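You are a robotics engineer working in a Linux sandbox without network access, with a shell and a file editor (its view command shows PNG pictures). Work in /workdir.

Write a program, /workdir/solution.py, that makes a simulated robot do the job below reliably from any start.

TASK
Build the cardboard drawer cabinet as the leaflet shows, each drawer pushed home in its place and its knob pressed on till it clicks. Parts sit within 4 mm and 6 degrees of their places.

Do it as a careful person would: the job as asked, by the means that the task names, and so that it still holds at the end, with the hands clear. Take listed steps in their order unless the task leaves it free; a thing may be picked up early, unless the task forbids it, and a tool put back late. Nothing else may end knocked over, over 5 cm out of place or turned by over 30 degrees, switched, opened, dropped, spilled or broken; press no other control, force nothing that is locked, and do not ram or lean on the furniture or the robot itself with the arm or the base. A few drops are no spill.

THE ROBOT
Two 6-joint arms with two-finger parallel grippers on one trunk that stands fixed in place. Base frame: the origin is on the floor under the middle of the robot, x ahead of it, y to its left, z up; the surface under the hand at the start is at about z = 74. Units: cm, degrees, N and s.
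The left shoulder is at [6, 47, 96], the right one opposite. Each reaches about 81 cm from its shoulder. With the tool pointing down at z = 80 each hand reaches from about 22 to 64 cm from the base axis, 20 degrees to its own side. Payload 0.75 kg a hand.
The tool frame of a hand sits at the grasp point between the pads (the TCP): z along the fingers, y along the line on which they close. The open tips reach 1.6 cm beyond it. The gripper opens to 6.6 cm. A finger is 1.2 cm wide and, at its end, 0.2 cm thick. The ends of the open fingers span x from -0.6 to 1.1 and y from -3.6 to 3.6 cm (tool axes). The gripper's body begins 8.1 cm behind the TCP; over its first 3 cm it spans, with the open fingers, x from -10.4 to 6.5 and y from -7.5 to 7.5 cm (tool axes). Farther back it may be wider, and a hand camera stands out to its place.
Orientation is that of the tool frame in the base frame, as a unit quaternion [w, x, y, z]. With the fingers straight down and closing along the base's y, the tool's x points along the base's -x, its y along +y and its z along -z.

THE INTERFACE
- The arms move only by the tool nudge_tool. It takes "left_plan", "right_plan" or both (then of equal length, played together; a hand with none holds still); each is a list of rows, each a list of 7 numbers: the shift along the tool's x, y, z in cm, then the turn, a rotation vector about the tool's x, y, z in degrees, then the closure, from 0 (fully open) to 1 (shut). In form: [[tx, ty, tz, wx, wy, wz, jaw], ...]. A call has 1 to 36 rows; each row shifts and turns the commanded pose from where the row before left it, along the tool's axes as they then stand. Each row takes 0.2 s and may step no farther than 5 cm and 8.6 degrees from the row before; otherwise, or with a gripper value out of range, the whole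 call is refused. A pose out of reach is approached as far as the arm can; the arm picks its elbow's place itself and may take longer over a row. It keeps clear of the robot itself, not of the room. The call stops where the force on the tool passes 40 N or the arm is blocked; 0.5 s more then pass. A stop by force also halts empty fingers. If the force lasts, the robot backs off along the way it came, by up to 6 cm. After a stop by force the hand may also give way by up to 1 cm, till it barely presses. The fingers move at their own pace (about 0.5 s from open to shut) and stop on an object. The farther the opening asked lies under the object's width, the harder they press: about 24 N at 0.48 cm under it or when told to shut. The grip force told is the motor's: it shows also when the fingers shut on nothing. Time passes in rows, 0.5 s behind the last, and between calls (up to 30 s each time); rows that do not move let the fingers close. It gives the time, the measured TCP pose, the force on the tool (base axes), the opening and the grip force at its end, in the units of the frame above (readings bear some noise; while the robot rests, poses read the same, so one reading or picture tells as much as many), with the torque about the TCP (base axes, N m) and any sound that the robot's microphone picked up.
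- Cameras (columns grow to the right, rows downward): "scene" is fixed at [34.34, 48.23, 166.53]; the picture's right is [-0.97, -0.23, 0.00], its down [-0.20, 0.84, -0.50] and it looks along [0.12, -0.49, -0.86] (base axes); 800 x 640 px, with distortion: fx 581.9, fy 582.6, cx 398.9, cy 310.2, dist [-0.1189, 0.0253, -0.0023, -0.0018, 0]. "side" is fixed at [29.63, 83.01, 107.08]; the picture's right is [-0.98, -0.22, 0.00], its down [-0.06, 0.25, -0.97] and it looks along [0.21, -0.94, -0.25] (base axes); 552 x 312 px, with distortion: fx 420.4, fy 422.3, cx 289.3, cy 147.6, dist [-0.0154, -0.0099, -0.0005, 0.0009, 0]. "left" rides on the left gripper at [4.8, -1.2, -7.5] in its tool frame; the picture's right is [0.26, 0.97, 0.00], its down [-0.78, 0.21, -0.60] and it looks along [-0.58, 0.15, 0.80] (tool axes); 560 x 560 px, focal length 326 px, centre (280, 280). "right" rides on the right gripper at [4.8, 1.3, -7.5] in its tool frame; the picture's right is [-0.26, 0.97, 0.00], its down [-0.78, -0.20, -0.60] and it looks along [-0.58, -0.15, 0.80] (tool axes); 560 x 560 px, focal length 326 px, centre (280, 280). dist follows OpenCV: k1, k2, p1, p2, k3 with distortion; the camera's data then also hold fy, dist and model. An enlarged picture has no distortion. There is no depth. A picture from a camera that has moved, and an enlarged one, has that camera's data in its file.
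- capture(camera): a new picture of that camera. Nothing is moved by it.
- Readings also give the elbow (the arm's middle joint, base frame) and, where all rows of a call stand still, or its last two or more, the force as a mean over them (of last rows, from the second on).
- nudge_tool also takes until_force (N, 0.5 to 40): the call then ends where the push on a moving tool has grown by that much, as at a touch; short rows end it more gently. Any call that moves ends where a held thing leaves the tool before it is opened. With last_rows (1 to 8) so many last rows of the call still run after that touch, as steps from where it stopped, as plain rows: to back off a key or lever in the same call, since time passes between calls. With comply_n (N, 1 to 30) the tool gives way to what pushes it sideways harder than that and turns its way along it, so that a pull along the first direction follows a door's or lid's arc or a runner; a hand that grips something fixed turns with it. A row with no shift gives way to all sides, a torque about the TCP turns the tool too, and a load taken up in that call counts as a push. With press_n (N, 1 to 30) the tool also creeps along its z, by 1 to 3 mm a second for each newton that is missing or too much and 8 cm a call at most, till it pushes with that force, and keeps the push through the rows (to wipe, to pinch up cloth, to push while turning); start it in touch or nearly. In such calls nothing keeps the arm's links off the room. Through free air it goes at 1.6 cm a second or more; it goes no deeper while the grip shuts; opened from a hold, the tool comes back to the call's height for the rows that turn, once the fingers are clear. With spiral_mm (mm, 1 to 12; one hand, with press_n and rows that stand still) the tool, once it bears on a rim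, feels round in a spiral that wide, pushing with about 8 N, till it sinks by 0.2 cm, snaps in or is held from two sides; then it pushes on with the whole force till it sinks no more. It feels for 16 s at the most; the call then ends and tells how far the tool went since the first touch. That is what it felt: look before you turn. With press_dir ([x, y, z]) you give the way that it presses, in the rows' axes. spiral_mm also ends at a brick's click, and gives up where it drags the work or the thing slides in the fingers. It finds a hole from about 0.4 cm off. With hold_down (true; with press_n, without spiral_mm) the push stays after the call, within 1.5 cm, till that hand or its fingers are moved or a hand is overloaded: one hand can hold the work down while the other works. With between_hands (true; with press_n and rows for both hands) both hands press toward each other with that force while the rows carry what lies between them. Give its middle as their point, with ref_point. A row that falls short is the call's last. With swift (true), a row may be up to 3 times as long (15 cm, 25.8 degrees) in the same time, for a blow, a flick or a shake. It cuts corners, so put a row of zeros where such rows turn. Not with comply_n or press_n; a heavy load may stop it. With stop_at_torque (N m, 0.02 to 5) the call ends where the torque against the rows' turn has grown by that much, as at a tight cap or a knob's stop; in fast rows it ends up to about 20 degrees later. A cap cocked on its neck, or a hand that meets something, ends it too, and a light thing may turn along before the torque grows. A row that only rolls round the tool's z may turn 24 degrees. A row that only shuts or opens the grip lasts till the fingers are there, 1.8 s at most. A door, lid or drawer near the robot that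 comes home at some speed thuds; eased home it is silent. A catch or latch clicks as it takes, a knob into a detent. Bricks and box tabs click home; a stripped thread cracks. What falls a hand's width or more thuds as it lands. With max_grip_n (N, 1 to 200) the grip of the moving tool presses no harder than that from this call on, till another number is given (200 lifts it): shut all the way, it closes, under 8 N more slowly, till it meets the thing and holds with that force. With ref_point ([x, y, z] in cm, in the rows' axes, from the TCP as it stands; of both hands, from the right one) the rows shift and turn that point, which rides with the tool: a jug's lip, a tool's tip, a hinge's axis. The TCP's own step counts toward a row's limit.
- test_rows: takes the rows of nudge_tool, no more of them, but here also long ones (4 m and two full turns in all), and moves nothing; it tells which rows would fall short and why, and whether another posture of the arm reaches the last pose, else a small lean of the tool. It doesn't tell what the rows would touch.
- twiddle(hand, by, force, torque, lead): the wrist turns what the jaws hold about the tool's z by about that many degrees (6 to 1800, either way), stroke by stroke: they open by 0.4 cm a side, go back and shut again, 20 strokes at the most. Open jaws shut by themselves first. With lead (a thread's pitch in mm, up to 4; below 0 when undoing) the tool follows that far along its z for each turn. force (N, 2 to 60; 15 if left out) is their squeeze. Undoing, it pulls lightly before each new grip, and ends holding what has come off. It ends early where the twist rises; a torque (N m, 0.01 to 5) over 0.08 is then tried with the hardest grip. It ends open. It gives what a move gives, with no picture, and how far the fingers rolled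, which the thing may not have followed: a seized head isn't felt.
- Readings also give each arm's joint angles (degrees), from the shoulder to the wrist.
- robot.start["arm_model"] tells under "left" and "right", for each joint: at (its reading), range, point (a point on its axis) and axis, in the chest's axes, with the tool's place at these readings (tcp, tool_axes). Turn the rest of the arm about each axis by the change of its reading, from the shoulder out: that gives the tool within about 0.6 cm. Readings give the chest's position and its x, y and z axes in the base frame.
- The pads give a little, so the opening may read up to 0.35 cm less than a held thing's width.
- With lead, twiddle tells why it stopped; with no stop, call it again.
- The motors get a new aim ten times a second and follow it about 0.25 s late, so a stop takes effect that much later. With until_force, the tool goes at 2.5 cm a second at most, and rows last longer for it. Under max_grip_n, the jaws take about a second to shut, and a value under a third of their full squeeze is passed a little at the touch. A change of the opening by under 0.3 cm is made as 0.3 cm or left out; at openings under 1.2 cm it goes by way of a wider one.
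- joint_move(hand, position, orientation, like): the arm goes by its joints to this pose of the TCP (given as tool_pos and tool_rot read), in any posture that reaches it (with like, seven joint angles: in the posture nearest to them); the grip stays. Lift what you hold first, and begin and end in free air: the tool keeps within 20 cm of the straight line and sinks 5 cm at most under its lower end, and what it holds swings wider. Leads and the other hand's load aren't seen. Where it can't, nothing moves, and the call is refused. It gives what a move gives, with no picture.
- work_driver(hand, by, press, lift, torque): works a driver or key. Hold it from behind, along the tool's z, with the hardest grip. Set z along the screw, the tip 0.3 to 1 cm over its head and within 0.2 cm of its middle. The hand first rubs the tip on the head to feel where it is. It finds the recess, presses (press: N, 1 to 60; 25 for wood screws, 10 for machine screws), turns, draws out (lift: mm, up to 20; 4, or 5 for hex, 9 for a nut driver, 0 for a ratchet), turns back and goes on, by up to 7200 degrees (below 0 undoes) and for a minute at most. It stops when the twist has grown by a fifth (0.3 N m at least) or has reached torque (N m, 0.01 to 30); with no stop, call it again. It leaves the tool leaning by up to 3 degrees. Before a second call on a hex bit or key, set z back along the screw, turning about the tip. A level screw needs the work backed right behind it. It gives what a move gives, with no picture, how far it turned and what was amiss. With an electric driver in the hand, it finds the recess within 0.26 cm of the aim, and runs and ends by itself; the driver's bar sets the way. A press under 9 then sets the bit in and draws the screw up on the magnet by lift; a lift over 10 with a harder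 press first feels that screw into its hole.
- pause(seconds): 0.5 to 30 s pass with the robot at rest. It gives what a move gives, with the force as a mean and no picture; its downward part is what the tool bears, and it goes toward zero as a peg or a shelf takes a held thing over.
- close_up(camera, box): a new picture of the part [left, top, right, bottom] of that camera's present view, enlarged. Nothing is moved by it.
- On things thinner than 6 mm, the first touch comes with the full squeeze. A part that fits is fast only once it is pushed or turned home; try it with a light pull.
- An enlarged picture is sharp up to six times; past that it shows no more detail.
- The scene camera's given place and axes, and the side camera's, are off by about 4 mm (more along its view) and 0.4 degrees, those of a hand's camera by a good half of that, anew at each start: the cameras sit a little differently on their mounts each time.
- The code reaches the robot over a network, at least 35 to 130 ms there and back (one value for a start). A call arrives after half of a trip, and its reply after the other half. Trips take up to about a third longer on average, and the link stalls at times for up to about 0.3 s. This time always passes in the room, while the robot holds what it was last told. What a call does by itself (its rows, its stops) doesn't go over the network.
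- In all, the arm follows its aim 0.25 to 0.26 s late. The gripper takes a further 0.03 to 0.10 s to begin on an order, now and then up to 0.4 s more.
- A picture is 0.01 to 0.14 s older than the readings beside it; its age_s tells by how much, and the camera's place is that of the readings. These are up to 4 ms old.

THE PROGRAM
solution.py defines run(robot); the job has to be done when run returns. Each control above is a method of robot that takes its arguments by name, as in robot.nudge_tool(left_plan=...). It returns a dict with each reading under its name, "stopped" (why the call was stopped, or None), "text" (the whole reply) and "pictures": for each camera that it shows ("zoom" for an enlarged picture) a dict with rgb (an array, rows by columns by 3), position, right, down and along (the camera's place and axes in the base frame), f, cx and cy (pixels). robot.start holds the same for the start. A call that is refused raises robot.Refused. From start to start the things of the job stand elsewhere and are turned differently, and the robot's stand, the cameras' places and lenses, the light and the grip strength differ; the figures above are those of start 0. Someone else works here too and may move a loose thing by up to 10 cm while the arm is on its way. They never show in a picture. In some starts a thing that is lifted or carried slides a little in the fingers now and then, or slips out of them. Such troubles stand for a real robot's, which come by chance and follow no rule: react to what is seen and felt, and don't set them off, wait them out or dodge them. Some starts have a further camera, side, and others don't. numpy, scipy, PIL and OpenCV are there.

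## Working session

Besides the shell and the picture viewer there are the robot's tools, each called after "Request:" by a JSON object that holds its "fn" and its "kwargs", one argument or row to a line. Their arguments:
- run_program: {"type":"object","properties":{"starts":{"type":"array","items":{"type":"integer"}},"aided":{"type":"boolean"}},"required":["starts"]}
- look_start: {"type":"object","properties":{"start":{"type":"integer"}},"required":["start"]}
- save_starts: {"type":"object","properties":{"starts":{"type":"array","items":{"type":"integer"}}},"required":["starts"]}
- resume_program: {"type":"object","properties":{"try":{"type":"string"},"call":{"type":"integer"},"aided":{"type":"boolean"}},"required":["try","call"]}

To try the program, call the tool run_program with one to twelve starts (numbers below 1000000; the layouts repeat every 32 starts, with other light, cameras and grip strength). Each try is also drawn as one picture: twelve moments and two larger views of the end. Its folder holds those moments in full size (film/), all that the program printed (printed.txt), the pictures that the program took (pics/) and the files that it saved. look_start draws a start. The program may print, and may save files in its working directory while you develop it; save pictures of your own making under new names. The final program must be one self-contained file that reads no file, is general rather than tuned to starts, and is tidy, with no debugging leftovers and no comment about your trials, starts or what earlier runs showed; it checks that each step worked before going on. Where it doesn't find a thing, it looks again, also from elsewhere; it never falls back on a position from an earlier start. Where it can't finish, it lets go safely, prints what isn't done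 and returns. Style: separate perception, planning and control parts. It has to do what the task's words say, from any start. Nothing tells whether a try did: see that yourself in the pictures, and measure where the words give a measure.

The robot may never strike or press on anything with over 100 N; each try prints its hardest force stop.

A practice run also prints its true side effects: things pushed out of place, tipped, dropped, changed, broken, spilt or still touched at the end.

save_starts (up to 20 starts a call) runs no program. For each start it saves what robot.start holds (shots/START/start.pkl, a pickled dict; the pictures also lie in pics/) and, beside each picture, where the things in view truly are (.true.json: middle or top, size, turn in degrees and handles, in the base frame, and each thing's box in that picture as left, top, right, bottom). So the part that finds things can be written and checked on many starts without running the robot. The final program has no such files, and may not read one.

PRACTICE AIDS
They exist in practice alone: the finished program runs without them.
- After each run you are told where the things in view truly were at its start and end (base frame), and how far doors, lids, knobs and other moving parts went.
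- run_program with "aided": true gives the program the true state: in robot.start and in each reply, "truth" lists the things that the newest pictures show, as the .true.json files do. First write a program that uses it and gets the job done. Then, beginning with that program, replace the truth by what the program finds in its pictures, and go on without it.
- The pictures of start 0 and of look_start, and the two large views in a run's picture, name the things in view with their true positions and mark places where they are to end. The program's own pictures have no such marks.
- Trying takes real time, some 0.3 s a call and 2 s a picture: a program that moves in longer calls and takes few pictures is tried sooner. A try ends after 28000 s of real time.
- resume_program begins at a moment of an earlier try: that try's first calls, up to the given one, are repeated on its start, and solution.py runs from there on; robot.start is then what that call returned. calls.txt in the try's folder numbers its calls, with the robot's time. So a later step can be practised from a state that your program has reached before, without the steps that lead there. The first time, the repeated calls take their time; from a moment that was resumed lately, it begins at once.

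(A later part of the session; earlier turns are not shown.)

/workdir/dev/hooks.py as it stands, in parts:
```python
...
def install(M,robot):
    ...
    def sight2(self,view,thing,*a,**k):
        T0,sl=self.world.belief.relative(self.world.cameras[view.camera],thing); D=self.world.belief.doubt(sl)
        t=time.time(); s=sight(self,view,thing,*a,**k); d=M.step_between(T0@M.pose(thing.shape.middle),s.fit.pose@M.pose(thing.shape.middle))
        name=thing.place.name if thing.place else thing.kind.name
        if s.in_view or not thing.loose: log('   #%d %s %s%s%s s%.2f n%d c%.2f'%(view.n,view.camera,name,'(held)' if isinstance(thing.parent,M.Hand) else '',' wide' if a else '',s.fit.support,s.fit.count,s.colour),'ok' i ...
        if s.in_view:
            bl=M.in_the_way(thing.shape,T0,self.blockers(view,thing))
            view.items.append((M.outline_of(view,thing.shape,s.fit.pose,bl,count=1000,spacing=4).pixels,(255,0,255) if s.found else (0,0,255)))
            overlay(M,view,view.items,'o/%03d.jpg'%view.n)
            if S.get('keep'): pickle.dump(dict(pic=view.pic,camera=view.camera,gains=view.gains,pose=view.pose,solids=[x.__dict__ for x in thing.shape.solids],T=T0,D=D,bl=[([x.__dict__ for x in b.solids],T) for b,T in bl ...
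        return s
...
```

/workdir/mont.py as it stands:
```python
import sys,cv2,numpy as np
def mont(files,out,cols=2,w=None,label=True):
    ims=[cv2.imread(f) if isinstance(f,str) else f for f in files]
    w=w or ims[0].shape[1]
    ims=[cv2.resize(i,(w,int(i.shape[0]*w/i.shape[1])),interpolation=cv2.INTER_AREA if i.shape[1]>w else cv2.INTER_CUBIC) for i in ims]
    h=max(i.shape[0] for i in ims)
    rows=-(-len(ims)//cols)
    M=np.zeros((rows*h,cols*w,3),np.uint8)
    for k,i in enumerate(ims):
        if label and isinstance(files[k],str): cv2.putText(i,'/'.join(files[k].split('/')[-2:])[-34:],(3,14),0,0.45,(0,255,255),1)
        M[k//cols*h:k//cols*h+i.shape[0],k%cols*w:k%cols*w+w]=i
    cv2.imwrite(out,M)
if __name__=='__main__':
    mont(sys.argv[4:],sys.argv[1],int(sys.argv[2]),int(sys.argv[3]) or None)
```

View /workdir/runs/014_start5/film.png

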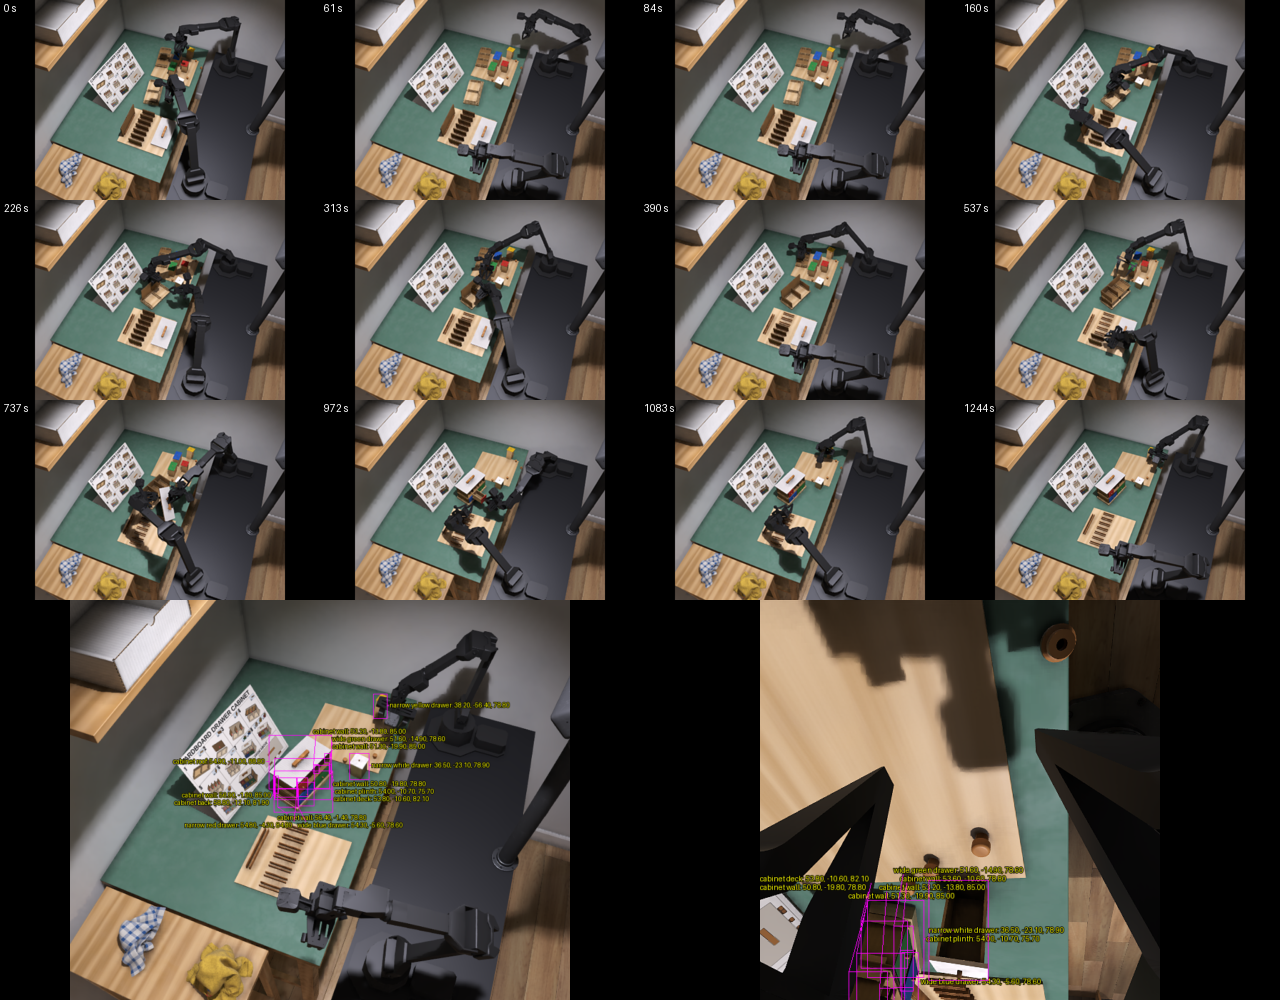

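```bash
cd /workdir; cat > dev/sum.sh <<'E'
#!/bin/bash
# summary of a run log
grep -E "^==|SETBACK|route|END|STOP|Error" runs/$1/log.txt | cut -c1-${2:-170} | awk '{k=$0; sub(/t=[0-9]+.*/,"",k); sub(/[0-9.]+s$/,"",k); if(k==p){n++}else{if(n)print "   (x" n " more)"; n=0; print}; p=k}'
E
chmod +x dev/sum.sh; dev/sum.sh 014_start5 | grep -v "route fit"; grep TRUTH runs/014_start5/log.txt | tail -1
```

```text
== set_plinth t=84 call=35 real=284
  route pick r w1.49 tilt0 c0.7 | fit r w1.49 tilt0 c1.3 0.0s
   (x1 more)
  route pick r w1.49 tilt0 c0.8 | fit r w1.49 tilt0 c0.2 0.0s
  route NONE 0.0s
  route pick r w1.49 tilt0 c0.8 | fit r w1.49 tilt0 c0.2 0.0s
  route pick r w1.49 tilt0 c0.8 | fit r w1.49 tilt0 c0.3 0.0s
  route pick r w1.49 tilt0 c0.8 | fit r w1.49 tilt0 c0.8 0.0s
  route NONE 0.0s
  route pick r w1.49 tilt0 c0.8 | fit r w1.49 tilt0 c1.0 0.0s
  route pick r w1.49 tilt0 c0.7 | fit r w1.49 tilt0 c0.7 0.0s
   (x1 more)
== back t=152 call=62 real=369
  route pick l w0.60 tilt27 c0.4 | hand over l w0.60 tilt60 c0.4,r w0.60 tilt75 c0.4[52. -6. 93.] | fit r w0.60 tilt14 c0.1 0.1s
  route hand over l w0.60 tilt61 c0.4,r w0.60 tilt75 c0.4[52. -6. 93.] | fit r w0.60 tilt14 c0.1 0.1s
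== lower wall 1 t=228 call=120 real=496
  route pick l w0.60 tilt30 c0.4 | fit l w0.60 tilt30 c0.3 0.2s
   (x1 more)
== lower wall 2 t=263 call=152 real=561
  route pick l w0.60 tilt29 c1.2 | fit l w0.60 tilt30 c1.6 0.3s
   (x1 more)
== lower wall 3 t=315 call=204 real=655
  route pick l w0.60 tilt14 c0.1 | hand over l w0.60 tilt79 c0.4,r w0.60 tilt79 c0.4F[44.  6. 93.] | fit r w0.60 tilt15 c0.1 0.4s
   (x1 more)
  route hand over l w0.60 tilt78 c0.4,r w0.60 tilt79 c0.4F[44.  6. 93.] | fit r w0.60 tilt15 c0.1 0.2s
== deck t=381 call=260 real=765
  route pick r w1.49 tilt0 c0.0 | fit r w1.49 tilt0 c0.2 0.1s
!! SETBACK the cabinet is not where it was t=417 call=282
== upper wall 1 t=450 call=313 real=924
  route pick l w0.60 tilt28 c0.4 | fit l w0.60 tilt30 c0.3 0.2s
   (x1 more)
== upper wall 2 t=488 call=348 real=1005
  route pick l w0.60 tilt30 c0.9 | fit l w0.60 tilt30 c0.9 0.3s
   (x1 more)
== upper wall 3 t=524 call=379 real=1075
  route pick l w0.60 tilt46 c2.1 | fit l w0.60 tilt45 c1.7 0.3s
   (x1 more)
== upper wall 4 t=604 call=453 real=1234
  route pick l w0.60 tilt15 c0.1 | hand over l w0.60 tilt75 c0.3F,r w0.60 tilt74 c0.3[36. -6. 93.] | fit r w0.60 tilt15 c0.1 0.4s
  route hand over l w0.60 tilt73 c0.3F,r w0.60 tilt74 c0.3[36. -6. 93.] | fit r w0.60 tilt15 c0.1 0.2s
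== roof t=680 call=505 real=1365
  route pick r w1.34 tilt39 c1.4 | fit r w1.34 tilt40 c0.6 0.1s
!! SETBACK the roof is not to be seen in the right hand t=710 call=524
!! SETBACK the roof does not go in as it is held t=724 call=530
  route hand over r w1.34 tilt35 c0.2,l w0.60 tilt54 c0.2[37.  6. 92.] | fit l w0.60 tilt89 c2.9F 0.1s
== blue drawer t=783 call=573 real=1568
  route pick r w0.48 tilt30 c1.7 | fit r w0.48 tilt59 c2.3 0.4s
== green drawer t=867 call=630 real=1758
  route pick r w0.48 tilt30 c1.9 | fit r w0.48 tilt60 c1.8 0.5s
== red drawer t=936 call=676 real=1883
  route pick r w0.48 tilt30 c1.3 | fit r w0.48 tilt60 c1.8 0.8s
== yellow drawer t=991 call=707 real=1985
  route pick r w5.50 tilt19 c1.2 | fit r w5.50 tilt80 c2.7 0.9s
!! SETBACK the right hand shut to 3.2 cm on the yellow drawer t=1014 call=720
  route pick r w5.50 tilt19 c1.2 | fit r w5.50 tilt80 c2.7 1.1s
!! SETBACK the yellow drawer is not where it was t=1016 call=722
  route pick r w4.56 tilt50 c0.9 | hand over r w4.56 tilt59 c0.1,l w0.48 tilt29 c0.1[36.  6. 97.] | fit l w0.48 tilt60 c1.8 1.0s
!! SETBACK the yellow drawer is not where it was t=1025 call=728
  route pick r w4.56 tilt65 c1.0 | hand over r w4.56 tilt45 c0.2,l w0.48 tilt77 c0.2F[34.  8. 95.] | fit l w0.48 tilt60 c1.8 0.9s
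!! SETBACK the yellow drawer lies otherwise than it seemed t=1034 call=732
  route pick r w5.50 tilt30 c0.6 | hand over r w5.50 tilt40 c0.1,l w0.48 tilt39 c0.1[36. -6. 97.] | fit l w0.48 tilt50 c1.9 0.9s
!! SETBACK the yellow drawer is not where it was t=1042 call=734
  route pick r w5.50 tilt42 c0.8 | hand over r w5.50 tilt50 c0.1,l w0.48 tilt39 c0.1[36. -6. 97.] | fit l w0.48 tilt50 c1.9 1.1s
!! SETBACK the right hand shut to 2.8 cm on the yellow drawer t=1059 call=747
  route pick r w4.56 tilt51 c1.1 | hand over r w4.56 tilt37 c0.1,l w0.48 tilt77 c0.1F[41.  7. 95.] | fit l w0.48 tilt60 c1.8 1.0s
!! SETBACK the right hand shut to 2.1 cm on the yellow drawer t=1075 call=755
  route pick r w4.56 tilt36 c1.2 | hand over r w4.56 tilt45 c0.1,l w0.48 tilt29 c0.1[44. -6. 97.] | fit l w0.48 tilt60 c1.8 1.0s
!! SETBACK the yellow drawer is not where it was t=1083 call=757
  route pick r w4.56 tilt37 c3.1 | hand over r w4.56 tilt74 c0.3F,l w0.48 tilt65 c0.3[38. -4. 96.] | fit l w0.48 tilt70 c1.8 1.1s
!! SETBACK the yellow drawer is not where it was t=1162 call=783
  route pick r w4.40 tilt7 c1.6 | hand over r w4.40 tilt45 c0.2,l w0.48 tilt52 c0.2[43. -4. 96.] | fit l w0.48 tilt60 c1.8 1.2s
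!! SETBACK the yellow drawer is not where it was t=1244 call=808
    self.skills.fit(thing, place, self.carry(thing, lambda: self.planner.route_to_place(thing, place, self.shunned)))
END t=1244 calls=808 real=2377
  TRUTH plinth [54.0, -10.7, 75.7] -107.0 wall[ 9.6  0.1 11. ] y0 t180; wall[ 3.2  0.1 11. ] y0 t0; wall[-3.2  0.2 11. ] y0 t0; wall[-9.6  0.1 11. ] y0 t0; wall[ 9.6 -0.4  4.8] y0 t180; wall[ 0.  -0.4  4.8] y0 t0; wall[-9.6 -0.4  4.8] y0 t0; back[-0.1  5.   7.9] y0 t175; deck[-0.  -0.2  8.1] y0 t0; roof[ 0.   0.9 14.8] y0 t0; blue[-5.  -1.2  4.6] y0 t90; green[ 4.7 -1.1  4.6] y0 t90; red[-6.4 -1.1 10.8] y-1 t90
```

```bash
cd /workdir; dev/sum.sh 014_start0 | grep -v "route fit" | tail -32; grep TRUTH runs/014_start0/log.txt | tail -2;  grep END runs/014*/log.txt
```

```text
   (x1 more)
== upper wall 3 t=493 call=377 real=1016
  route pick l w0.60 tilt44 c1.8 | fit l w0.60 tilt45 c1.5 0.3s
   (x1 more)
== upper wall 4 t=542 call=417 real=1107
  route pick l w0.60 tilt14 c0.1 | hand over l w0.60 tilt75 c0.3F,r w0.60 tilt75 c0.3[36. -6. 93.] | fit r w0.60 tilt15 c0.1 0.3s
  route hand over l w0.60 tilt74 c0.3F,r w0.60 tilt75 c0.3[36. -6. 93.] | fit r w0.60 tilt15 c0.1 0.2s
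== roof t=610 call=466 real=1228
  route pick l w1.34 tilt40 c0.7 | fit l w1.34 tilt40 c0.7 0.1s
  route hand over l w1.34 tilt36 c0.2,r w0.60 tilt37 c0.2[36.  5. 92.] | fit r w0.60 tilt90 c3.2F 0.1s
!! SETBACK the right hand shut to 1.0 cm on the roof t=663 call=500
  route hand over l w1.34 tilt36 c0.2,r w0.60 tilt37 c0.2[36.  5. 92.] | fit r w0.60 tilt90 c3.2F 0.1s
!! SETBACK the right hand shut to 1.1 cm on the roof t=674 call=512
  route hand over l w1.34 tilt34 c0.2,r w0.60 tilt37 c0.2[37. -6. 92.] | fit r w0.60 tilt90 c3.3F 0.1s
!! SETBACK the right hand does not see the roof t=693 call=521
  route hand over l w1.34 tilt37 c0.2,r w0.60 tilt37 c0.2[37. -6. 92.] | fit r w0.60 tilt90 c3.3F 0.1s
!! SETBACK the right hand shut to 1.0 cm on the roof t=706 call=533
  route hand over l w1.34 tilt34 c0.2,r w0.60 tilt37 c0.2[37. -6. 92.] | fit r w0.60 tilt90 c3.3F 0.1s
!! SETBACK the right hand shut to 1.1 cm on the roof t=719 call=548
  route hand over l w1.34 tilt33 c0.2,r w0.60 tilt37 c0.2[37. -6. 92.] | fit r w0.60 tilt90 c3.3F 0.1s
!! SETBACK the right hand shut to 1.1 cm on the roof t=735 call=565
  route hand over l w1.34 tilt33 c0.1,r w0.60 tilt37 c0.1[36.  5. 92.] | fit r w0.60 tilt90 c3.2F 0.1s
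!! SETBACK the right hand shut to 1.1 cm on the roof t=764 call=584
  route hand over l w1.34 tilt33 c0.1,r w0.60 tilt37 c0.1[36.  5. 92.] | fit r w0.60 tilt90 c3.2F 0.1s
!! SETBACK the right hand shut to 1.1 cm on the roof t=774 call=595
  route hand over l w1.34 tilt33 c0.1,r w0.60 tilt37 c0.1[36.  5. 92.] | fit r w0.60 tilt90 c3.2F 0.1s
  route hand over r w0.60 tilt90 c0.2F,l w1.34 tilt40 c0.2[36.  6. 92.] | fit l w1.34 tilt40 c0.6 0.1s
!! SETBACK the right arm finds no way t=802 call=619
  route hand over r w0.60 tilt90 c0.2F,l w1.34 tilt40 c0.2[36.  6. 92.] | fit l w1.34 tilt40 c0.6 0.1s
!! SETBACK the roof does not go in t=875 call=694
    self.skills.fit(thing, place, self.carry(thing, lambda: self.planner.route_to_place(thing, place, self.shunned)))
END t=875 calls=694 real=1747
  TRUTH plinth [50.5, -2.4, 75.7] -90.0 wall[ 9.5 -0.7 11. ] y-1 t180; wall[ 3.1 -0.6 11. ] y0 t0; wall[-3.3 -0.6 11. ] y0 t0; wall[-9.7 -0.6 11. ] y0 t0; wall[ 9.6 -0.4  4.8] y-1 t180; wall[ 0.  -0.6  4.8] y0 t0; wall[-9.6 -0.3  4.8] y-1 t0; back[0.  4.5 7.9] y0 t0; deck[-0.1 -0.9  8.1] y0 t0
  TRUTH plinth [50.5, -2.4, 75.7] -90.0 wall[ 9.5 -0.4 11. ] y0 t180; wall[ 3.1 -0.3 11. ] y0 t0; wall[-3.2 -0.3 11. ] y0 t0; wall[-9.7 -0.2 11. ] y0 t0; wall[ 9.6 -0.4  4.8] y-1 t180; wall[ 0.  -0.5  4.8] y0 t0; wall[-9.6 -0.3  4.8] y-1 t0; back[0.1 4.6 7.9] y0 t1; deck[-0.1 -0.8  8.1] y0 t0; roof[-0.1  0.  15.4] y-1 t2
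runs/014_start0/log.txt:END t=875 calls=694 real=1747
runs/014_start12/log.txt:END t=707 calls=460 real=1400
runs/014_start14/log.txt:END t=650 calls=503 real=1373
runs/014_start5/log.txt:END t=1244 calls=808 real=2377
```

```bash
cd /workdir; awk '/^== deck/,/^== upper wall 1/' runs/014_start5/log.txt | cut -c1-150 | head -120; grep TRUTH runs/014_start5/log.txt | cut -c1-400 | head -8
```

```text
== deck t=381 call=260 real=765
  route pick r w1.49 tilt0 c0.0 | fit r w1.49 tilt0 c0.2 0.1s
 pick deck  t=381 call=260 real=765
   #102 right deck wide s0.61 n491 c0.71 ok [0.17 0.03 0.26] [ 0.3 -0.4 -0.2]
    settle 0.05 -> 0.06 in 0
   #103 right deck wide s0.57 n494 c0.73 ok [-0.   -0.    0.04] [ 0.1 -0.  -0. ]
    settle 0.29 -> 0.09 in 4
  close_on right deck  t=394 call=269 real=783
    shut 1.36 of 1.49 off [0.   0.   0.02]
   #104 right deck(held) wide s0.51 n489 c0.64 ok [-0.01 -0.01  0.07] [ 0.4  0.1 -0.1]
  route fit r w1.49 tilt0 c0.2 0.1s
 fit deck deck  t=397 call=272 real=792
  post_watcher deck  t=397 call=272 real=792
    watcher ['left', 'right'] [ 45.   9. 103.]
   #106 right plinth wide s0.32 n144 c0.42 ok [ 0.1  -0.19  0.01] [-0.2 -0.4  0.1]
   #107 scene plinth wide s0.52 n478 c0.76 ok [-0.02 -0.02 -0.02] [-0.1  0.1 -0.1]
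   #108 side plinth wide s0.44 n475 c0.46 ok [-0.01  0.02 -0.02] [-0.2  0.2  0.2]
   #108 side plinth wide s0.45 n476 c0.46 ok [-0.03  0.02 -0.02] [-0.2  0.2  0.3]
   #106 right plinth wide s0.34 n145 c0.43 ok [ 0.14 -0.19  0.  ] [-0.4 -0.5 -0. ]
   #107 scene plinth wide s0.53 n478 c0.75 ok [ 0.01 -0.03 -0.  ] [-0.1  0.1 -0.3]
   #108 side plinth s0.46 n473 c0.46 ok [-0.    0.01 -0.01] [-0.1  0.2  0.1]
   #107 scene plinth wide s0.52 n480 c0.76 ok [-0.02 -0.02 -0.  ] [-0.2  0.1 -0.1]
   #106 right plinth wide s0.35 n144 c0.43 ok [ 0.12 -0.17  0.01] [-0.4 -0.4  0.1]
   #108 side plinth wide s0.45 n476 c0.46 ok [-0.01  0.03 -0.01] [-0.2  0.2  0.2]
   #107 scene plinth s0.53 n478 c0.76 ok [ 0. -0. -0.] [-0.1  0.1 -0.1]
   #106 right back wide s0.00 n5 c0.00 -- [0. 0. 0.] [0. 0. 0.]
   #107 scene back wide s0.48 n219 c0.89 ok [ 0.02  0.12 -0.06] [ 0.4 -0.  -0.2]
   #108 side back wide s0.59 n162 c0.86 ok [-0.02  0.05 -0.07] [ 0.2  0.4 -0.3]
   #106 right deck(held) wide s0.45 n495 c0.67 ok [0.01 0.01 0.  ] [-0.  -0.1 -0. ]
   #107 scene deck(held) wide s0.68 n492 c0.81 ok [-0.   -0.14 -0.03] [ 0.1 -0.2  0.2]
   #108 side deck(held) wide s0.49 n462 c0.80 ok [ 0.01 -0.    0.06] [-0.   0.  -0.1]
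   #110 right plinth wide s0.29 n82 c0.21 NO [0.18 0.12 0.03] [-0.4  0.   0.2]
   #110 right plinth wide s0.26 n84 c0.18 NO [-1.8   0.09  0.04] [ 0.8 -0.   0.2]
!! SETBACK the cabinet is not where it was t=417 call=282
 visit  t=417 call=282 real=840
   #111 left plinth wide s0.43 n474 c0.51 ok [-0.02  0.1  -0.09] [-0.2 -0.2  0. ]
   #111 left plinth wide s0.43 n475 c0.51 ok [-0.03  0.11 -0.1 ] [-0.5 -0.2  0. ]
  route fit r w1.49 tilt0 c0.2 0.1s
 fit deck deck  t=422 call=284 real=851
  post_watcher deck  t=422 call=284 real=851
    watcher ['left', 'right'] [ 46.  10. 104.]
   #112 left plinth wide s0.45 n244 c0.72 ok [0.04 0.18 0.13] [0.2 0.7 0.3]
   #113 right plinth wide s0.40 n105 c0.43 ok [ 0.03  0.08 -0.01] [ 0.2 -0.3 -0.1]
   #114 scene plinth wide s0.47 n177 c0.79 ok [-0.01 -0.01 -0.01] [-0.1  0.2 -0.1]
   #115 side plinth wide s0.45 n479 c0.44 ok [-0.03  0.01 -0.03] [-0.2  0.1  0.2]
   #115 side plinth wide s0.44 n476 c0.44 ok [-0.07 -0.01 -0.  ] [-0.2  0.1  0.4]
   #112 left plinth wide s0.45 n244 c0.72 ok [0.1  0.19 0.18] [0.2 0.7 0. ]
   #113 right plinth wide s0.36 n118 c0.42 ok [ 0.08 -0.13  0.02] [ 0.4 -0.4 -0.4]
   #114 scene plinth wide s0.46 n188 c0.80 ok [ 0.02 -0.01  0.  ] [-0.2  0.1 -0.3]
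   #115 side plinth s0.45 n479 c0.44 ok [-0.01  0.01 -0.02] [-0.3  0.1  0.2]
   #112 left plinth wide s0.48 n249 c0.72 ok [0.05 0.22 0.03] [0.1 0.9 0.4]
   #113 right plinth wide s0.41 n103 c0.43 ok [ 0.02 -0.15  0.22] [ 0.3  0.2 -0.3]
   #114 scene plinth wide s0.47 n178 c0.77 ok [-0.27 -0.05 -0.05] [-0.1  0.3 -0.1]
   #115 side plinth wide s0.44 n479 c0.44 ok [-0.05  0.03 -0.03] [-0.2 -0.   0.2]
   #112 left plinth s0.44 n244 c0.70 ok [-0.01  0.02  0.02] [-0.   0.3  0.1]
   #112 left back wide s0.55 n154 c0.90 ok [-0.01 -0.07 -0.05] [-0.2  0.1  0. ]
   #114 scene back wide s0.23 n27 c0.50 NO [ 0.04 -0.   -0.02] [-0.  -0.1 -0.1]
   #115 side back wide s0.57 n176 c0.91 ok [-0.03  0.05 -0.07] [ 0.2  0.4 -0.1]
   #114 scene back wide s0.49 n13 c0.00 -- [-0.2 -0.   0. ] [-0.  2. -0.]
   #112 left back wide s0.72 n145 c0.93 ok [-0.08 -0.14  0.31] [-0.2  1.6 -0.3]
   #115 side back wide s0.71 n168 c0.94 ok [-0.   -0.02  0.09] [-0.  -0.2 -0. ]
   #114 scene back s0.54 n12 c0.00 -- [ 0. -0. -0.] [-0.   0.  -0.1]
   #115 side back wide s0.70 n168 c0.94 ok [-0.15 -0.07  0.11] [-0.   1.5  0. ]
   #114 scene back wide s0.52 n13 c0.00 -- [-0.01 -0.    0.  ] [-0.   0.1 -0.1]
   #112 left back wide s0.72 n145 c0.92 ok [ 0.08 -0.07  0.27] [-0.1 -0.1 -0.4]
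   #115 side back s0.70 n168 c0.94 ok [-0.01 -0.01  0.06] [ 0.  -0.2  0. ]
   #112 left deck(held) wide s0.51 n482 c0.82 ok [-0.11 -0.01  0.14] [-0.1 -0.7 -0.4]
   #113 right deck(held) wide s0.43 n478 c0.65 ok [ 0.05  0.02 -0.07] [0.1 0.4 0.2]
   #114 scene deck(held) wide s0.70 n480 c0.79 ok [ 0.    0.01 -0.  ] [0.1 0.1 0.1]
   #115 side deck(held) wide s0.45 n453 c0.72 ok [-0.01  0.02  0.  ] [-0.  0. -0.]
   #113 right deck(held) wide s0.43 n479 c0.66 ok [ 0.01  0.03 -0.01] [ 0.1  0.  -0.1]
   #112 left deck(held) wide s0.50 n482 c0.82 ok [-0.11 -0.04  0.15] [-0.1 -0.6 -0.3]
   #114 scene deck(held) wide s0.71 n480 c0.79 ok [ 0.    0.01 -0.  ] [0.  0.1 0.1]
   #115 side deck(held) wide s0.45 n454 c0.72 ok [-0.01  0.02  0.  ] [-0.1  0.   0. ]
   #113 right deck(held) s0.43 n476 c0.65 ok [ 0.01 -0.   -0.01] [-0.   0.1  0. ]
   #115 side deck(held) wide s0.45 n453 c0.71 ok [-0.01  0.09  0.02] [-0.  -0.1 -0. ]
   #112 left deck(held) wide s0.51 n483 c0.82 ok [-0.12 -0.1   0.13] [-0.  -0.4 -0.4]
   #113 right deck(held) wide s0.43 n479 c0.66 ok [ 0.07  0.01 -0.08] [0.1 0.2 0.1]
   #114 scene deck(held) wide s0.70 n481 c0.79 ok [ 0. -0.  0.] [0.1 0.  0.1]
   #115 side deck(held) s0.45 n454 c0.72 ok [-0.01  0.01  0.  ] [-0.  0.  0.]
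   #116 left plinth wide s0.48 n417 c0.79 ok [ 0.01 -0.01 -0.01] [-0.1 -0.  -0.2]
   #117 right plinth wide s0.56 n81 c0.36 ok [0.01 0.02 0.02] [-0.7 -0.1 -0.1]
   #116 left back wide s0.75 n93 c0.83 ok [-0.01 -0.01  0.02] [-0.1 -0.   0.1]
   #116 left deck(held) wide s0.44 n487 c0.81 ok [-0.01  0.02  0.08] [-0.1 -0.2 -0.3]
   #117 right deck(held) wide s0.45 n469 c0.54 ok [ 0.02 -0.03 -0.03] [0.2 0.1 0.1]
   #116 left deck(held) wide s0.45 n490 c0.81 ok [-0.02  0.01  0.11] [-0.2 -0.3 -0.3]
   #117 right deck(held) wide s0.45 n470 c0.55 ok [ 0.02 -0.03 -0.12] [0.3 0.3 0.3]
   #116 left deck(held) s0.44 n487 c0.81 ok [-0.01  0.    0.02] [-0.  -0.1 -0.1]
   #117 right deck(held) wide s0.46 n470 c0.54 ok [ 0.01 -0.01 -0.02] [ 0.2  0.1 -0. ]
   #116 left deck(held) wide s0.44 n487 c0.81 ok [-0.03  0.02  0.11] [-0.1 -0.3 -0.1]
   #117 right deck(held) s0.45 n469 c0.55 ok [ 0.01 -0.01 -0.01] [0.  0.1 0. ]
    settle 0.14 -> 0.06 in 3
   #118 left plinth wide s0.49 n438 c0.80 ok [ 0.    0.01 -0.  ] [-0.1 -0.1 -0.1]
   #118 left back wide s0.72 n89 c0.86 ok [-0.   -0.01  0.01] [-0.  -0.   0.1]
   #118 left deck(held) wide s0.46 n489 c0.78 ok [-0.06  0.01  0.07] [-0.  -0.1 -0.1]
   #119 right deck(held) wide s0.43 n470 c0.53 ok [ 0.02 -0.01 -0.03] [0.1 0.1 0.1]
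   #119 right deck(held) wide s0.43 n469 c0.53 ok [ 0.01 -0.01 -0.02] [0.2 0.  0.1]
   #118 left deck(held) wide s0.46 n488 c0.78 ok [-0.06  0.02  0.08] [-0.1 -0.1 -0.2]
   #119 right deck(held) s0.43 n470 c0.54 ok [ 0.01 -0.01 -0.01] [0. 0. 0.]
   #118 left deck(held) wide s0.46 n487 c0.77 ok [-0.07  0.01  0.09] [-0.  -0.1 -0.1]
   #119 right deck(held) wide s0.43 n469 c0.53 ok [ 0.04 -0.02 -0.09] [0.1 0.1 0.2]
   #118 left deck(held) s0.46 n489 c0.77 ok [-0.02 -0.01  0.03] [-0. -0. -0.]
    settle 0.18 -> 0.14 in 4
   #120 left plinth wide s0.48 n425 c0.81 ok [0.02 0.   0.01] [-0.  -0.  -0.1]
   #122 scene plinth wide s0.60 n223 c0.87 ok [-0.03 -0.02 -0.02] [-0.   0.1  0.1]
   #120 left back wide s0.74 n81 c0.88 ok [-0.   -0.    0.02] [-0.1 -0.1  0.1]
   #122 scene back wide s0.00 n0 c0.00 -- [0. 0. 0.] [0. 0. 0.]
   #120 left deck(held) wide s0.46 n489 c0.80 ok [-0.01 -0.02  0.  ] [-0.2 -0.1 -0. ]
   #121 right deck(held) wide s0.44 n472 c0.52 ok [ 0.01 -0.   -0.  ] [0.2 0.1 0. ]
   #122 scene deck(held) wide s0.71 n409 c0.78 ok [-0.03 -0.03 -0.03] [-0.1  0.1  0.1]
   #121 right deck(held) wide s0.44 n473 c0.52 ok [ 0.01 -0.01 -0.01] [-0.  0. -0.]
   #120 left deck(held) wide s0.45 n488 c0.80 ok [-0.02 -0.    0.01] [-0.1 -0.1 -0. ]
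   #122 scene deck(held) wide s0.71 n410 c0.79 ok [-0.03 -0.03 -0.03] [-0.1  0.1  0.1]
   #121 right deck(held) s0.44 n470 c0.52 ok [ 0.  0. -0.] [ 0.1  0.  -0. ]
   #120 left deck(held) wide s0.46 n487 c0.80 ok [-0.02 -0.02  0.01] [-0.2 -0.1 -0. ]
   #121 right deck(held) wide s0.44 n472 c0.52 ok [ 0.02  0.   -0.01] [0.2 0.1 0. ]
   #122 scene deck(held) wide s0.71 n409 c0.78 ok [-0.03 -0.03 -0.03] [-0.1  0.1  0.1]
   #120 left deck(held) s0.44 n489 c0.79 ok [0.   0.01 0.02] [-0.1 -0.  -0. ]
  inspect deck deck   t=450 call=309 real=918
   #123 left plinth wide s0.49 n417 c0.78 ok [ 0.    0.01 -0.01] [ 0. -0.  0.]
  TRUTH plinth [50.0, -8.2, 75.7] -110.0 
  TRUTH plinth [50.0, -8.2, 75.7] -110.0 back[0.1 4.5 7.9] y0 t180
  TRUTH plinth [50.0, -8.2, 75.7] -110.0 wall[-9.5 -0.4  4.8] y0 t0; back[0.  4.9 7.9] y0 t176
  TRUTH plinth [50.0, -8.2, 75.7] -110.0 wall[ 0.  -0.3  4.8] y0 t0; wall[-9.5 -0.4  4.8] y0 t0; back[0.1 4.5 7.9] y0 t180
  TRUTH plinth [50.0, -8.2, 75.7] -110.0 wall[ 9.6 -0.3  4.8] y0 t180; wall[ 0.  -0.3  4.8] y0 t0; wall[-9.5 -0.4  4.8] y0 t0; back[0.1 4.5 7.9] y0 t180
  TRUTH plinth [50.0, -8.2, 75.7] -110.0 wall[ 9.6 -0.3  4.8] y0 t180; wall[ 0.  -0.3  4.8] y0 t0; wall[-9.5 -0.4  4.8] y0 t0; back[0.1 4.5 7.9] y0 t180; deck[ 0.1 -0.7  8.1] y0 t0
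  TRUTH plinth [50.0, -8.2, 75.7] -110.0 wall[-9.5 -0.3 11. ] y0 t0; wall[ 9.6 -0.3  4.8] y0 t180; wall[ 0.  -0.3  4.8] y0 t0; wall[-9.5 -0.4  4.8] y0 t0; back[0.  4.6 7.9] y0 t180; deck[ 0.1 -0.7  8.1] y0 t0
  TRUTH plinth [50.0, -8.2, 75.7] -110.0 wall[-3.2 -0.4 11. ] y0 t0; wall[-9.5 -0.3 11. ] y0 t0; wall[ 9.6 -0.3  4.8] y0 t180; wall[ 0.  -0.3  4.8] y0 t0; wall[-9.5 -0.4  4.8] y0 t0; back[0.1 4.5 7.9] y0 t180; deck[ 0.1 -0.7  8.1] y0 t0
```

```bash
cd /workdir; sed -i "s/' wide' if a else ''/' wide' if a and a[0] is not None else ''/" dev/hooks.py; grep TRUTH runs/014_start5/log.txt | cut -c1-400 | tail -7 | sed 's/wall\[/w[/g; s/ y0//g; s/ t0//g'; awk '/^== blue drawer/,/^== yellow/' runs/014_start5/log.txt | grep -v "^   #" | cut -c1-150 | grep -v TRUTH; python mont.py v/m.png 3 500 runs/014_start5/o/{105,109,110,118,119,122}.jpg
```

```text
  TRUTH plinth [50.0, -8.2, 75.7] -110.0 w[ 3.3 -0.3 11. ]; w[-3.2 -0.3 11. ]; w[-9.5 -0.3 11. ]; w[ 9.6 -0.3  4.8] t180; w[ 0.  -0.3  4.8]; w[-9.6 -0.3  4.8]; back[0.  4.6 7.9] t180; deck[ 0.  -0.6  8.1]
  TRUTH plinth [50.0, -8.2, 75.7] -110.0 w[ 9.7 -0.4 11. ] t180; w[ 3.3 -0.3 11. ]; w[-3.2 -0.3 11. ]; w[-9.5 -0.3 11. ]; w[ 9.6 -0.3  4.8] t180; w[ 0.  -0.3  4.8]; w[-9.6 -0.3  4.8]; back[0.1 4.5 7.9] t180; deck[ 0.  -0.6  8.1]
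  TRUTH plinth [50.0, -8.2, 75.7] -110.0 w[ 9.7 -0.4 11. ] t179; w[ 3.3 -0.3 11. ]; w[-3.1 -0.3 11. ] t1; w[-9.5 -0.3 11. ]; w[ 9.6 -0.3  4.8] t180; w[ 0.  -0.3  4.8]; w[-9.6 -0.3  4.8]; back[0.1 4.5 7.9] t180; deck[ 0.  -0.6  8.1]; roof[ 0.1  0.3 14.8]
  TRUTH plinth [54.0, -10.7, 75.7] -107.0 w[ 9.6 -0.6 11. ] t180; w[ 3.3 -0.5 11. ]; w[-3.1 -0.4 11. ]; w[-9.6 -0.5 11. ]; w[ 9.6 -0.5  4.8] t180; w[ 0.  -0.4  4.8]; w[-9.6 -0.4  4.8]; back[-0.   4.5  7.9] t180; deck[ 0.  -0.8  8.1]; roof[ 0.   0.  14.8]; blue[-5.  -1.2  4.6] t90
  TRUTH plinth [54.0, -10.7, 75.7] -107.0 w[ 9.5  0.1 11. ] t180; w[ 3.2  0.1 11. ]; w[-3.3  0.1 11. ]; w[-9.6  0.1 11. ]; w[ 9.5 -0.4  4.8] t180; w[-0.  -0.3  4.8]; w[-9.6 -0.3  4.8]; back[-0.1  5.   7.9] t175; deck[-0.1 -0.1  8.1]; roof[ 0.   0.9 14.8]; blue[-5.  -1.2  4.6] t90; green[ 4.7 -1.1  4.6] t90
  TRUTH plinth [54.0, -10.7, 75.7] -107.0 w[ 9.6  0.1 11. ] t180; w[ 3.2  0.1 11. ]; w[-3.2  0.2 11. ]; w[-9.6  0.1 11. ]; w[ 9.6 -0.4  4.8] t180; w[ 0.  -0.4  4.8]; w[-9.6 -0.4  4.8]; back[-0.1  5.   7.9] t175; deck[-0.  -0.2  8.1]; roof[ 0.   0.9 14.8]; blue[-5.  -1.2  4.6] t90; green[ 4.7 -1.1  4.6] t90; red[-6.4 -1.1
  TRUTH plinth [54.0, -10.7, 75.7] -107.0 w[ 9.6  0.1 11. ] t180; w[ 3.2  0.1 11. ]; w[-3.2  0.2 11. ]; w[-9.6  0.1 11. ]; w[ 9.6 -0.4  4.8] t180; w[ 0.  -0.4  4.8]; w[-9.6 -0.4  4.8]; back[-0.1  5.   7.9] t175; deck[-0.  -0.2  8.1]; roof[ 0.   0.9 14.8]; blue[-5.  -1.2  4.6] t90; green[ 4.7 -1.1  4.6] t90; red[-6.4 -1.1
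== blue drawer t=783 call=573 real=1568
  route pick r w0.48 tilt30 c1.7 | fit r w0.48 tilt59 c2.3 0.4s
 pick blue drawer  t=783 call=573 real=1568
    settle 0.16 -> 0.08 in 1
    settle 0.22 -> 0.11 in 1
  close_on right blue drawer  t=796 call=580 real=1583
    shut 0.35 of 0.48 off [-0.03  0.   -0.01]
  route fit r w0.48 tilt60 c2.3 0.4s
 fit blue drawer blue drawer  t=800 call=583 real=1591
  post_watcher blue drawer  t=800 call=583 real=1591
    watcher ['left', 'right'] [46. 21. 86.]
    settle 0.22 -> 0.21 in 4
    settle 0.35 -> 0.15 in 4
    settle 0.16 -> 0.06 in 4
      surprise 36
      surprise 50
      surprise 50
      surprise 49
    settle 0.49 -> 0.07 in 2
      surprise 38
      surprise 31
      surprise 31
  inspect blue drawer blue drawer   t=867 call=626 real=1752
      surprise 37
      surprise 29
      surprise 29
    built at [-4.93 -5.07  4.7 ]
== green drawer t=867 call=630 real=1758
 visit  t=867 call=630 real=1758
  route pick r w0.48 tilt30 c1.9 | fit r w0.48 tilt60 c1.8 0.5s
 pick green drawer  t=874 call=632 real=1768
    settle 0.30 -> 0.12 in 1
    settle 0.11 -> 0.11 in 0
  close_on right green drawer  t=882 call=638 real=1778
    shut 0.35 of 0.48 off [-0.05  0.    0.05]
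  route fit r w0.48 tilt60 c1.8 0.4s
 fit green drawer green drawer  t=885 call=641 real=1785
  post_watcher green drawer  t=885 call=641 real=1785
    watcher ['left', 'right'] [46. 21. 86.]
      surprise 32
    settle 0.28 -> 0.08 in 4
      surprise 25
      surprise 39
  inspect green drawer green drawer   t=914 call=659 real=1854
    built at [ 4.71 -5.1   4.74]
 push_home green drawer t=914 call=663 real=1859
  post_watcher green drawer  t=914 call=663 real=1859
    watcher ['right'] [34. -8. 82.]
    settle 0.07 -> 0.07 in 0
    settle 0.12 -> 0.07 in 2
  inspect green drawer green drawer   t=936 call=673 real=1879
    built at [ 4.76 -4.94  4.68]
== red drawer t=936 call=676 real=1883
  route pick r w0.48 tilt30 c1.3 | fit r w0.48 tilt60 c1.8 0.8s
 pick red drawer  t=936 call=676 real=1884
    settle 0.07 -> 0.08 in 0
    settle 0.09 -> 0.10 in 0
  close_on right red drawer  t=950 call=681 real=1898
    shut 0.35 of 0.48 off [-0.    0.    0.04]
  route fit r w0.48 tilt59 c1.8 0.8s
 fit red drawer red drawer  t=953 call=684 real=1905
  post_watcher red drawer  t=953 call=684 real=1905
    watcher ['left', 'right'] [55. 14. 91.]
      surprise 32
    settle 0.28 -> 0.10 in 4
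  inspect red drawer red drawer   t=991 call=703 real=1979
    built at [-6.49 -5.02 10.87]
== yellow drawer t=991 call=707 real=1985
```

View /workdir/v/m.png

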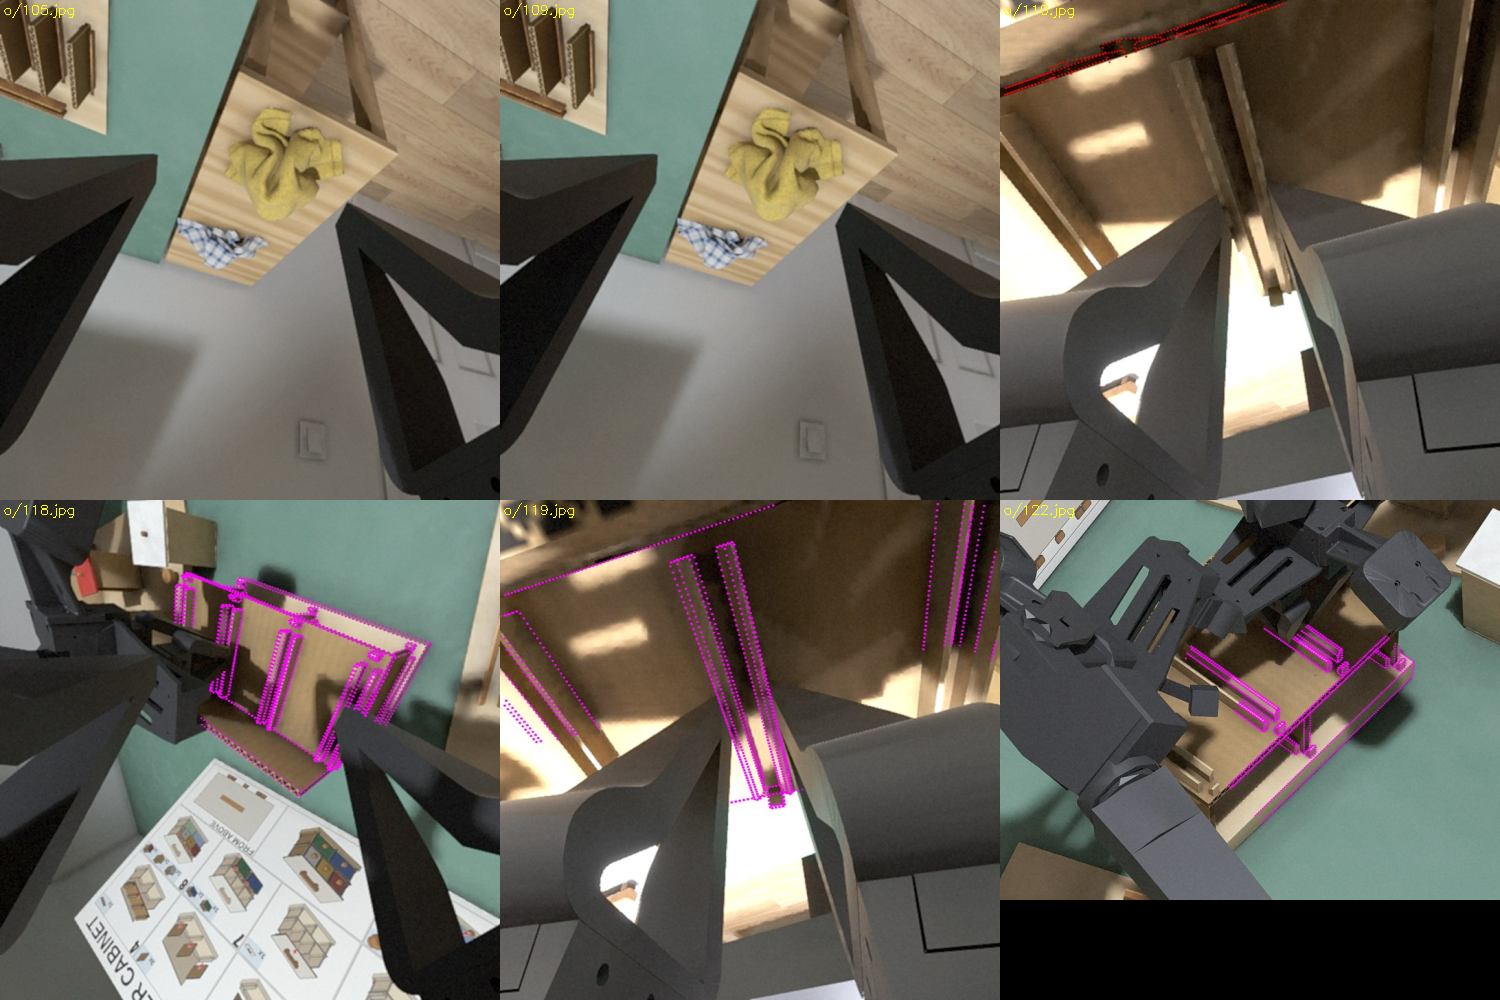

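```bash
cd /workdir; awk '/^ fit blue drawer/,/^== green/' runs/014_start5/log.txt | awk '/^   #/{k=$1 $3; if(seen[k]++) next} {print}' | cut -c1-130 | grep -v TRUTH | grep -v " back " | grep -v " -- "
```

```text
 fit blue drawer blue drawer  t=800 call=583 real=1591
  post_watcher blue drawer  t=800 call=583 real=1591
    watcher ['left', 'right'] [46. 21. 86.]
   #247 left plinth wide s0.42 n394 c0.55 ok [ 0.07  0.03 -0.11] [-0.2 -0.3  0. ]
   #248 right plinth wide s0.62 n160 c0.65 ok [ 0.16  0.04 -0.07] [ 0.6 -0.3 -0.2]
   #249 scene plinth wide s0.56 n447 c0.71 ok [-0.   -0.    0.02] [ 0.1  0.1 -0. ]
   #250 side plinth wide s0.50 n136 c0.49 ok [-0.04  0.   -0.03] [-0.1 -0.2  0.1]
   #247 left blue drawer(held) wide s0.53 n360 c0.84 ok [-0.11 -0.03  0.06] [0.  0.7 0.4]
   #248 right blue drawer(held) wide s0.87 n139 c0.70 ok [0.05 0.   0.01] [0.  0.2 0.1]
   #249 scene blue drawer(held) wide s0.65 n376 c0.81 ok [-0.02 -0.07 -0.07] [-0.1 -0.1 -0.1]
   #250 side blue drawer(held) wide s0.52 n298 c0.71 ok [-0.04  0.01  0.04] [0.4 0.  0.2]
   #251 left plinth wide s0.41 n408 c0.49 ok [ 0.    0.   -0.04] [0.  0.1 0. ]
   #252 right plinth wide s0.44 n103 c0.57 ok [-0.01 -0.03 -0.03] [ 0.6 -0.3  0.1]
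   #251 left blue drawer(held) wide s0.57 n362 c0.75 ok [-0.15 -0.   -0.01] [-0.2  0.  -0.3]
   #252 right blue drawer(held) wide s0.77 n136 c0.80 ok [ 0.06  0.04 -0.02] [ 0.3  0.6 -0. ]
    settle 0.22 -> 0.21 in 4
   #253 left plinth wide s0.42 n405 c0.49 ok [ 0.01  0.01 -0.01] [-0.   0.   0.1]
   #254 right plinth wide s0.58 n69 c0.65 ok [ 0.03 -0.01  0.05] [ 0.5  0.1 -0.1]
   #253 left blue drawer(held) wide s0.57 n361 c0.77 ok [-0.13 -0.    0.03] [-0.3 -0.1 -0.2]
   #254 right blue drawer(held) wide s0.83 n134 c0.73 ok [ 0.04  0.01 -0.01] [ 0.1 -0.   0.1]
    settle 0.35 -> 0.15 in 4
   #255 left plinth wide s0.41 n405 c0.47 ok [0.   0.01 0.  ] [-0.   0.1  0.1]
   #256 right plinth wide s0.66 n58 c0.71 ok [ 0.02 -0.01  0.05] [ 0.5  0.1 -0.1]
   #255 left blue drawer(held) wide s0.55 n337 c0.70 ok [-0.11 -0.02  0.04] [-0.2  0.1 -0. ]
   #256 right blue drawer(held) wide s0.79 n132 c0.71 ok [ 0.05  0.01 -0.02] [0.1 0.  0.1]
    settle 0.16 -> 0.06 in 4
   #257 left plinth wide s0.15 n391 c0.45 NO [-0.    0.04 -0.09] [ 0.1 -0.2  0.1]
   #258 right plinth wide s0.15 n115 c0.21 NO [ 0.14 -0.25  0.09] [ 0.1 -1.  -0.1]
   #259 scene plinth wide s0.06 n435 c0.12 NO [ 0.05 -0.06  0.  ] [-0.1 -0.1  0.4]
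      surprise 36
   #257 left blue drawer(held) wide s0.20 n264 c0.49 NO [ 0.03 -0.09 -0.05] [ 0.2  0.1 -0.2]
   #258 right blue drawer(held) wide s0.40 n139 c0.70 ok [ 0.08 -0.01 -0.07] [-0.3  3.4 -1.1]
   #259 scene blue drawer(held) wide s0.10 n364 c0.73 NO [-0.02  0.    0.03] [ 0.9  0.1 -0.5]
      surprise 50
      surprise 50
   #260 left plinth wide s0.40 n412 c0.52 ok [ 0.02  0.04 -0.01] [0.1 0.1 0.1]
   #261 right plinth wide s0.47 n95 c0.63 ok [0.05 0.06 0.01] [ 0.5 -0.2 -0.3]
   #260 left blue drawer(held) wide s0.56 n357 c0.80 ok [-0.23  0.03  0.01] [-0.5  0.6  1. ]
   #261 right blue drawer(held) wide s0.74 n140 c0.76 ok [-0.06 -0.05  0.02] [ 0.3  2.  -0.2]
      surprise 49
    settle 0.49 -> 0.07 in 2
   #262 left plinth wide s0.42 n392 c0.53 ok [0.06 0.05 0.01] [0.2 0.  0.1]
   #263 right plinth wide s0.52 n120 c0.51 ok [0.08 0.01 0.07] [ 0.2  0.  -0.1]
   #264 scene plinth wide s0.49 n425 c0.69 ok [ 0.05  0.04 -0.04] [ 0.9 -0.1 -0.2]
      surprise 38
      surprise 31
      surprise 31
   #262 left blue drawer(held) wide s0.70 n61 c0.65 ok [ 0.05 -0.01  0.14] [ 1.5  0.3 -0.3]
   #263 right blue drawer(held) wide s0.71 n144 c0.82 ok [-0.06 -0.12 -0.05] [-0.1  0.9 -0.1]
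   #264 scene blue drawer(held) wide s0.75 n63 c0.78 ok [-0.    0.   -0.02] [-0.5  0.   0. ]
  inspect blue drawer blue drawer   t=867 call=626 real=1752
   #265 left plinth wide s0.41 n434 c0.55 ok [-0.01 -0.01  0.01] [0.2 0.1 0.1]
   #266 right plinth wide s0.46 n309 c0.35 ok [-0.01  0.04 -0.04] [ 0.1 -0.2 -0.4]
   #267 scene plinth wide s0.53 n448 c0.71 ok [ 0.02  0.03 -0.03] [ 0.9 -0.1 -0.1]
      surprise 37
   #268 side plinth wide s0.54 n119 c0.49 ok [-0.03  0.02 -0.02] [ 0.2  0.1 -0.1]
      surprise 29
      surprise 29
   #265 left blue drawer wide s0.71 n95 c0.68 ok [0.11 0.14 0.17] [ 0.9  0.  -0.7]
   #266 right blue drawer wide s0.73 n167 c0.74 ok [-0.19 -0.15  0.03] [ 0.6 -0.2  0.2]
   #267 scene blue drawer wide s0.81 n95 c0.70 ok [-0.08  0.01 -0.05] [-0.6  0.1  0.6]
   #268 side blue drawer wide s0.69 n52 c0.57 ok [-0.01  0.02 -0.04] [0.4 0.2 0. ]
    built at [-4.93 -5.07  4.7 ]
== green drawer t=867 call=630 real=1758
```

```bash
cd /workdir; python mont.py v/m.png 3 560 runs/014_start5/o/{255,256,257,258,259,262}.jpg
```

```text
(no output)
```

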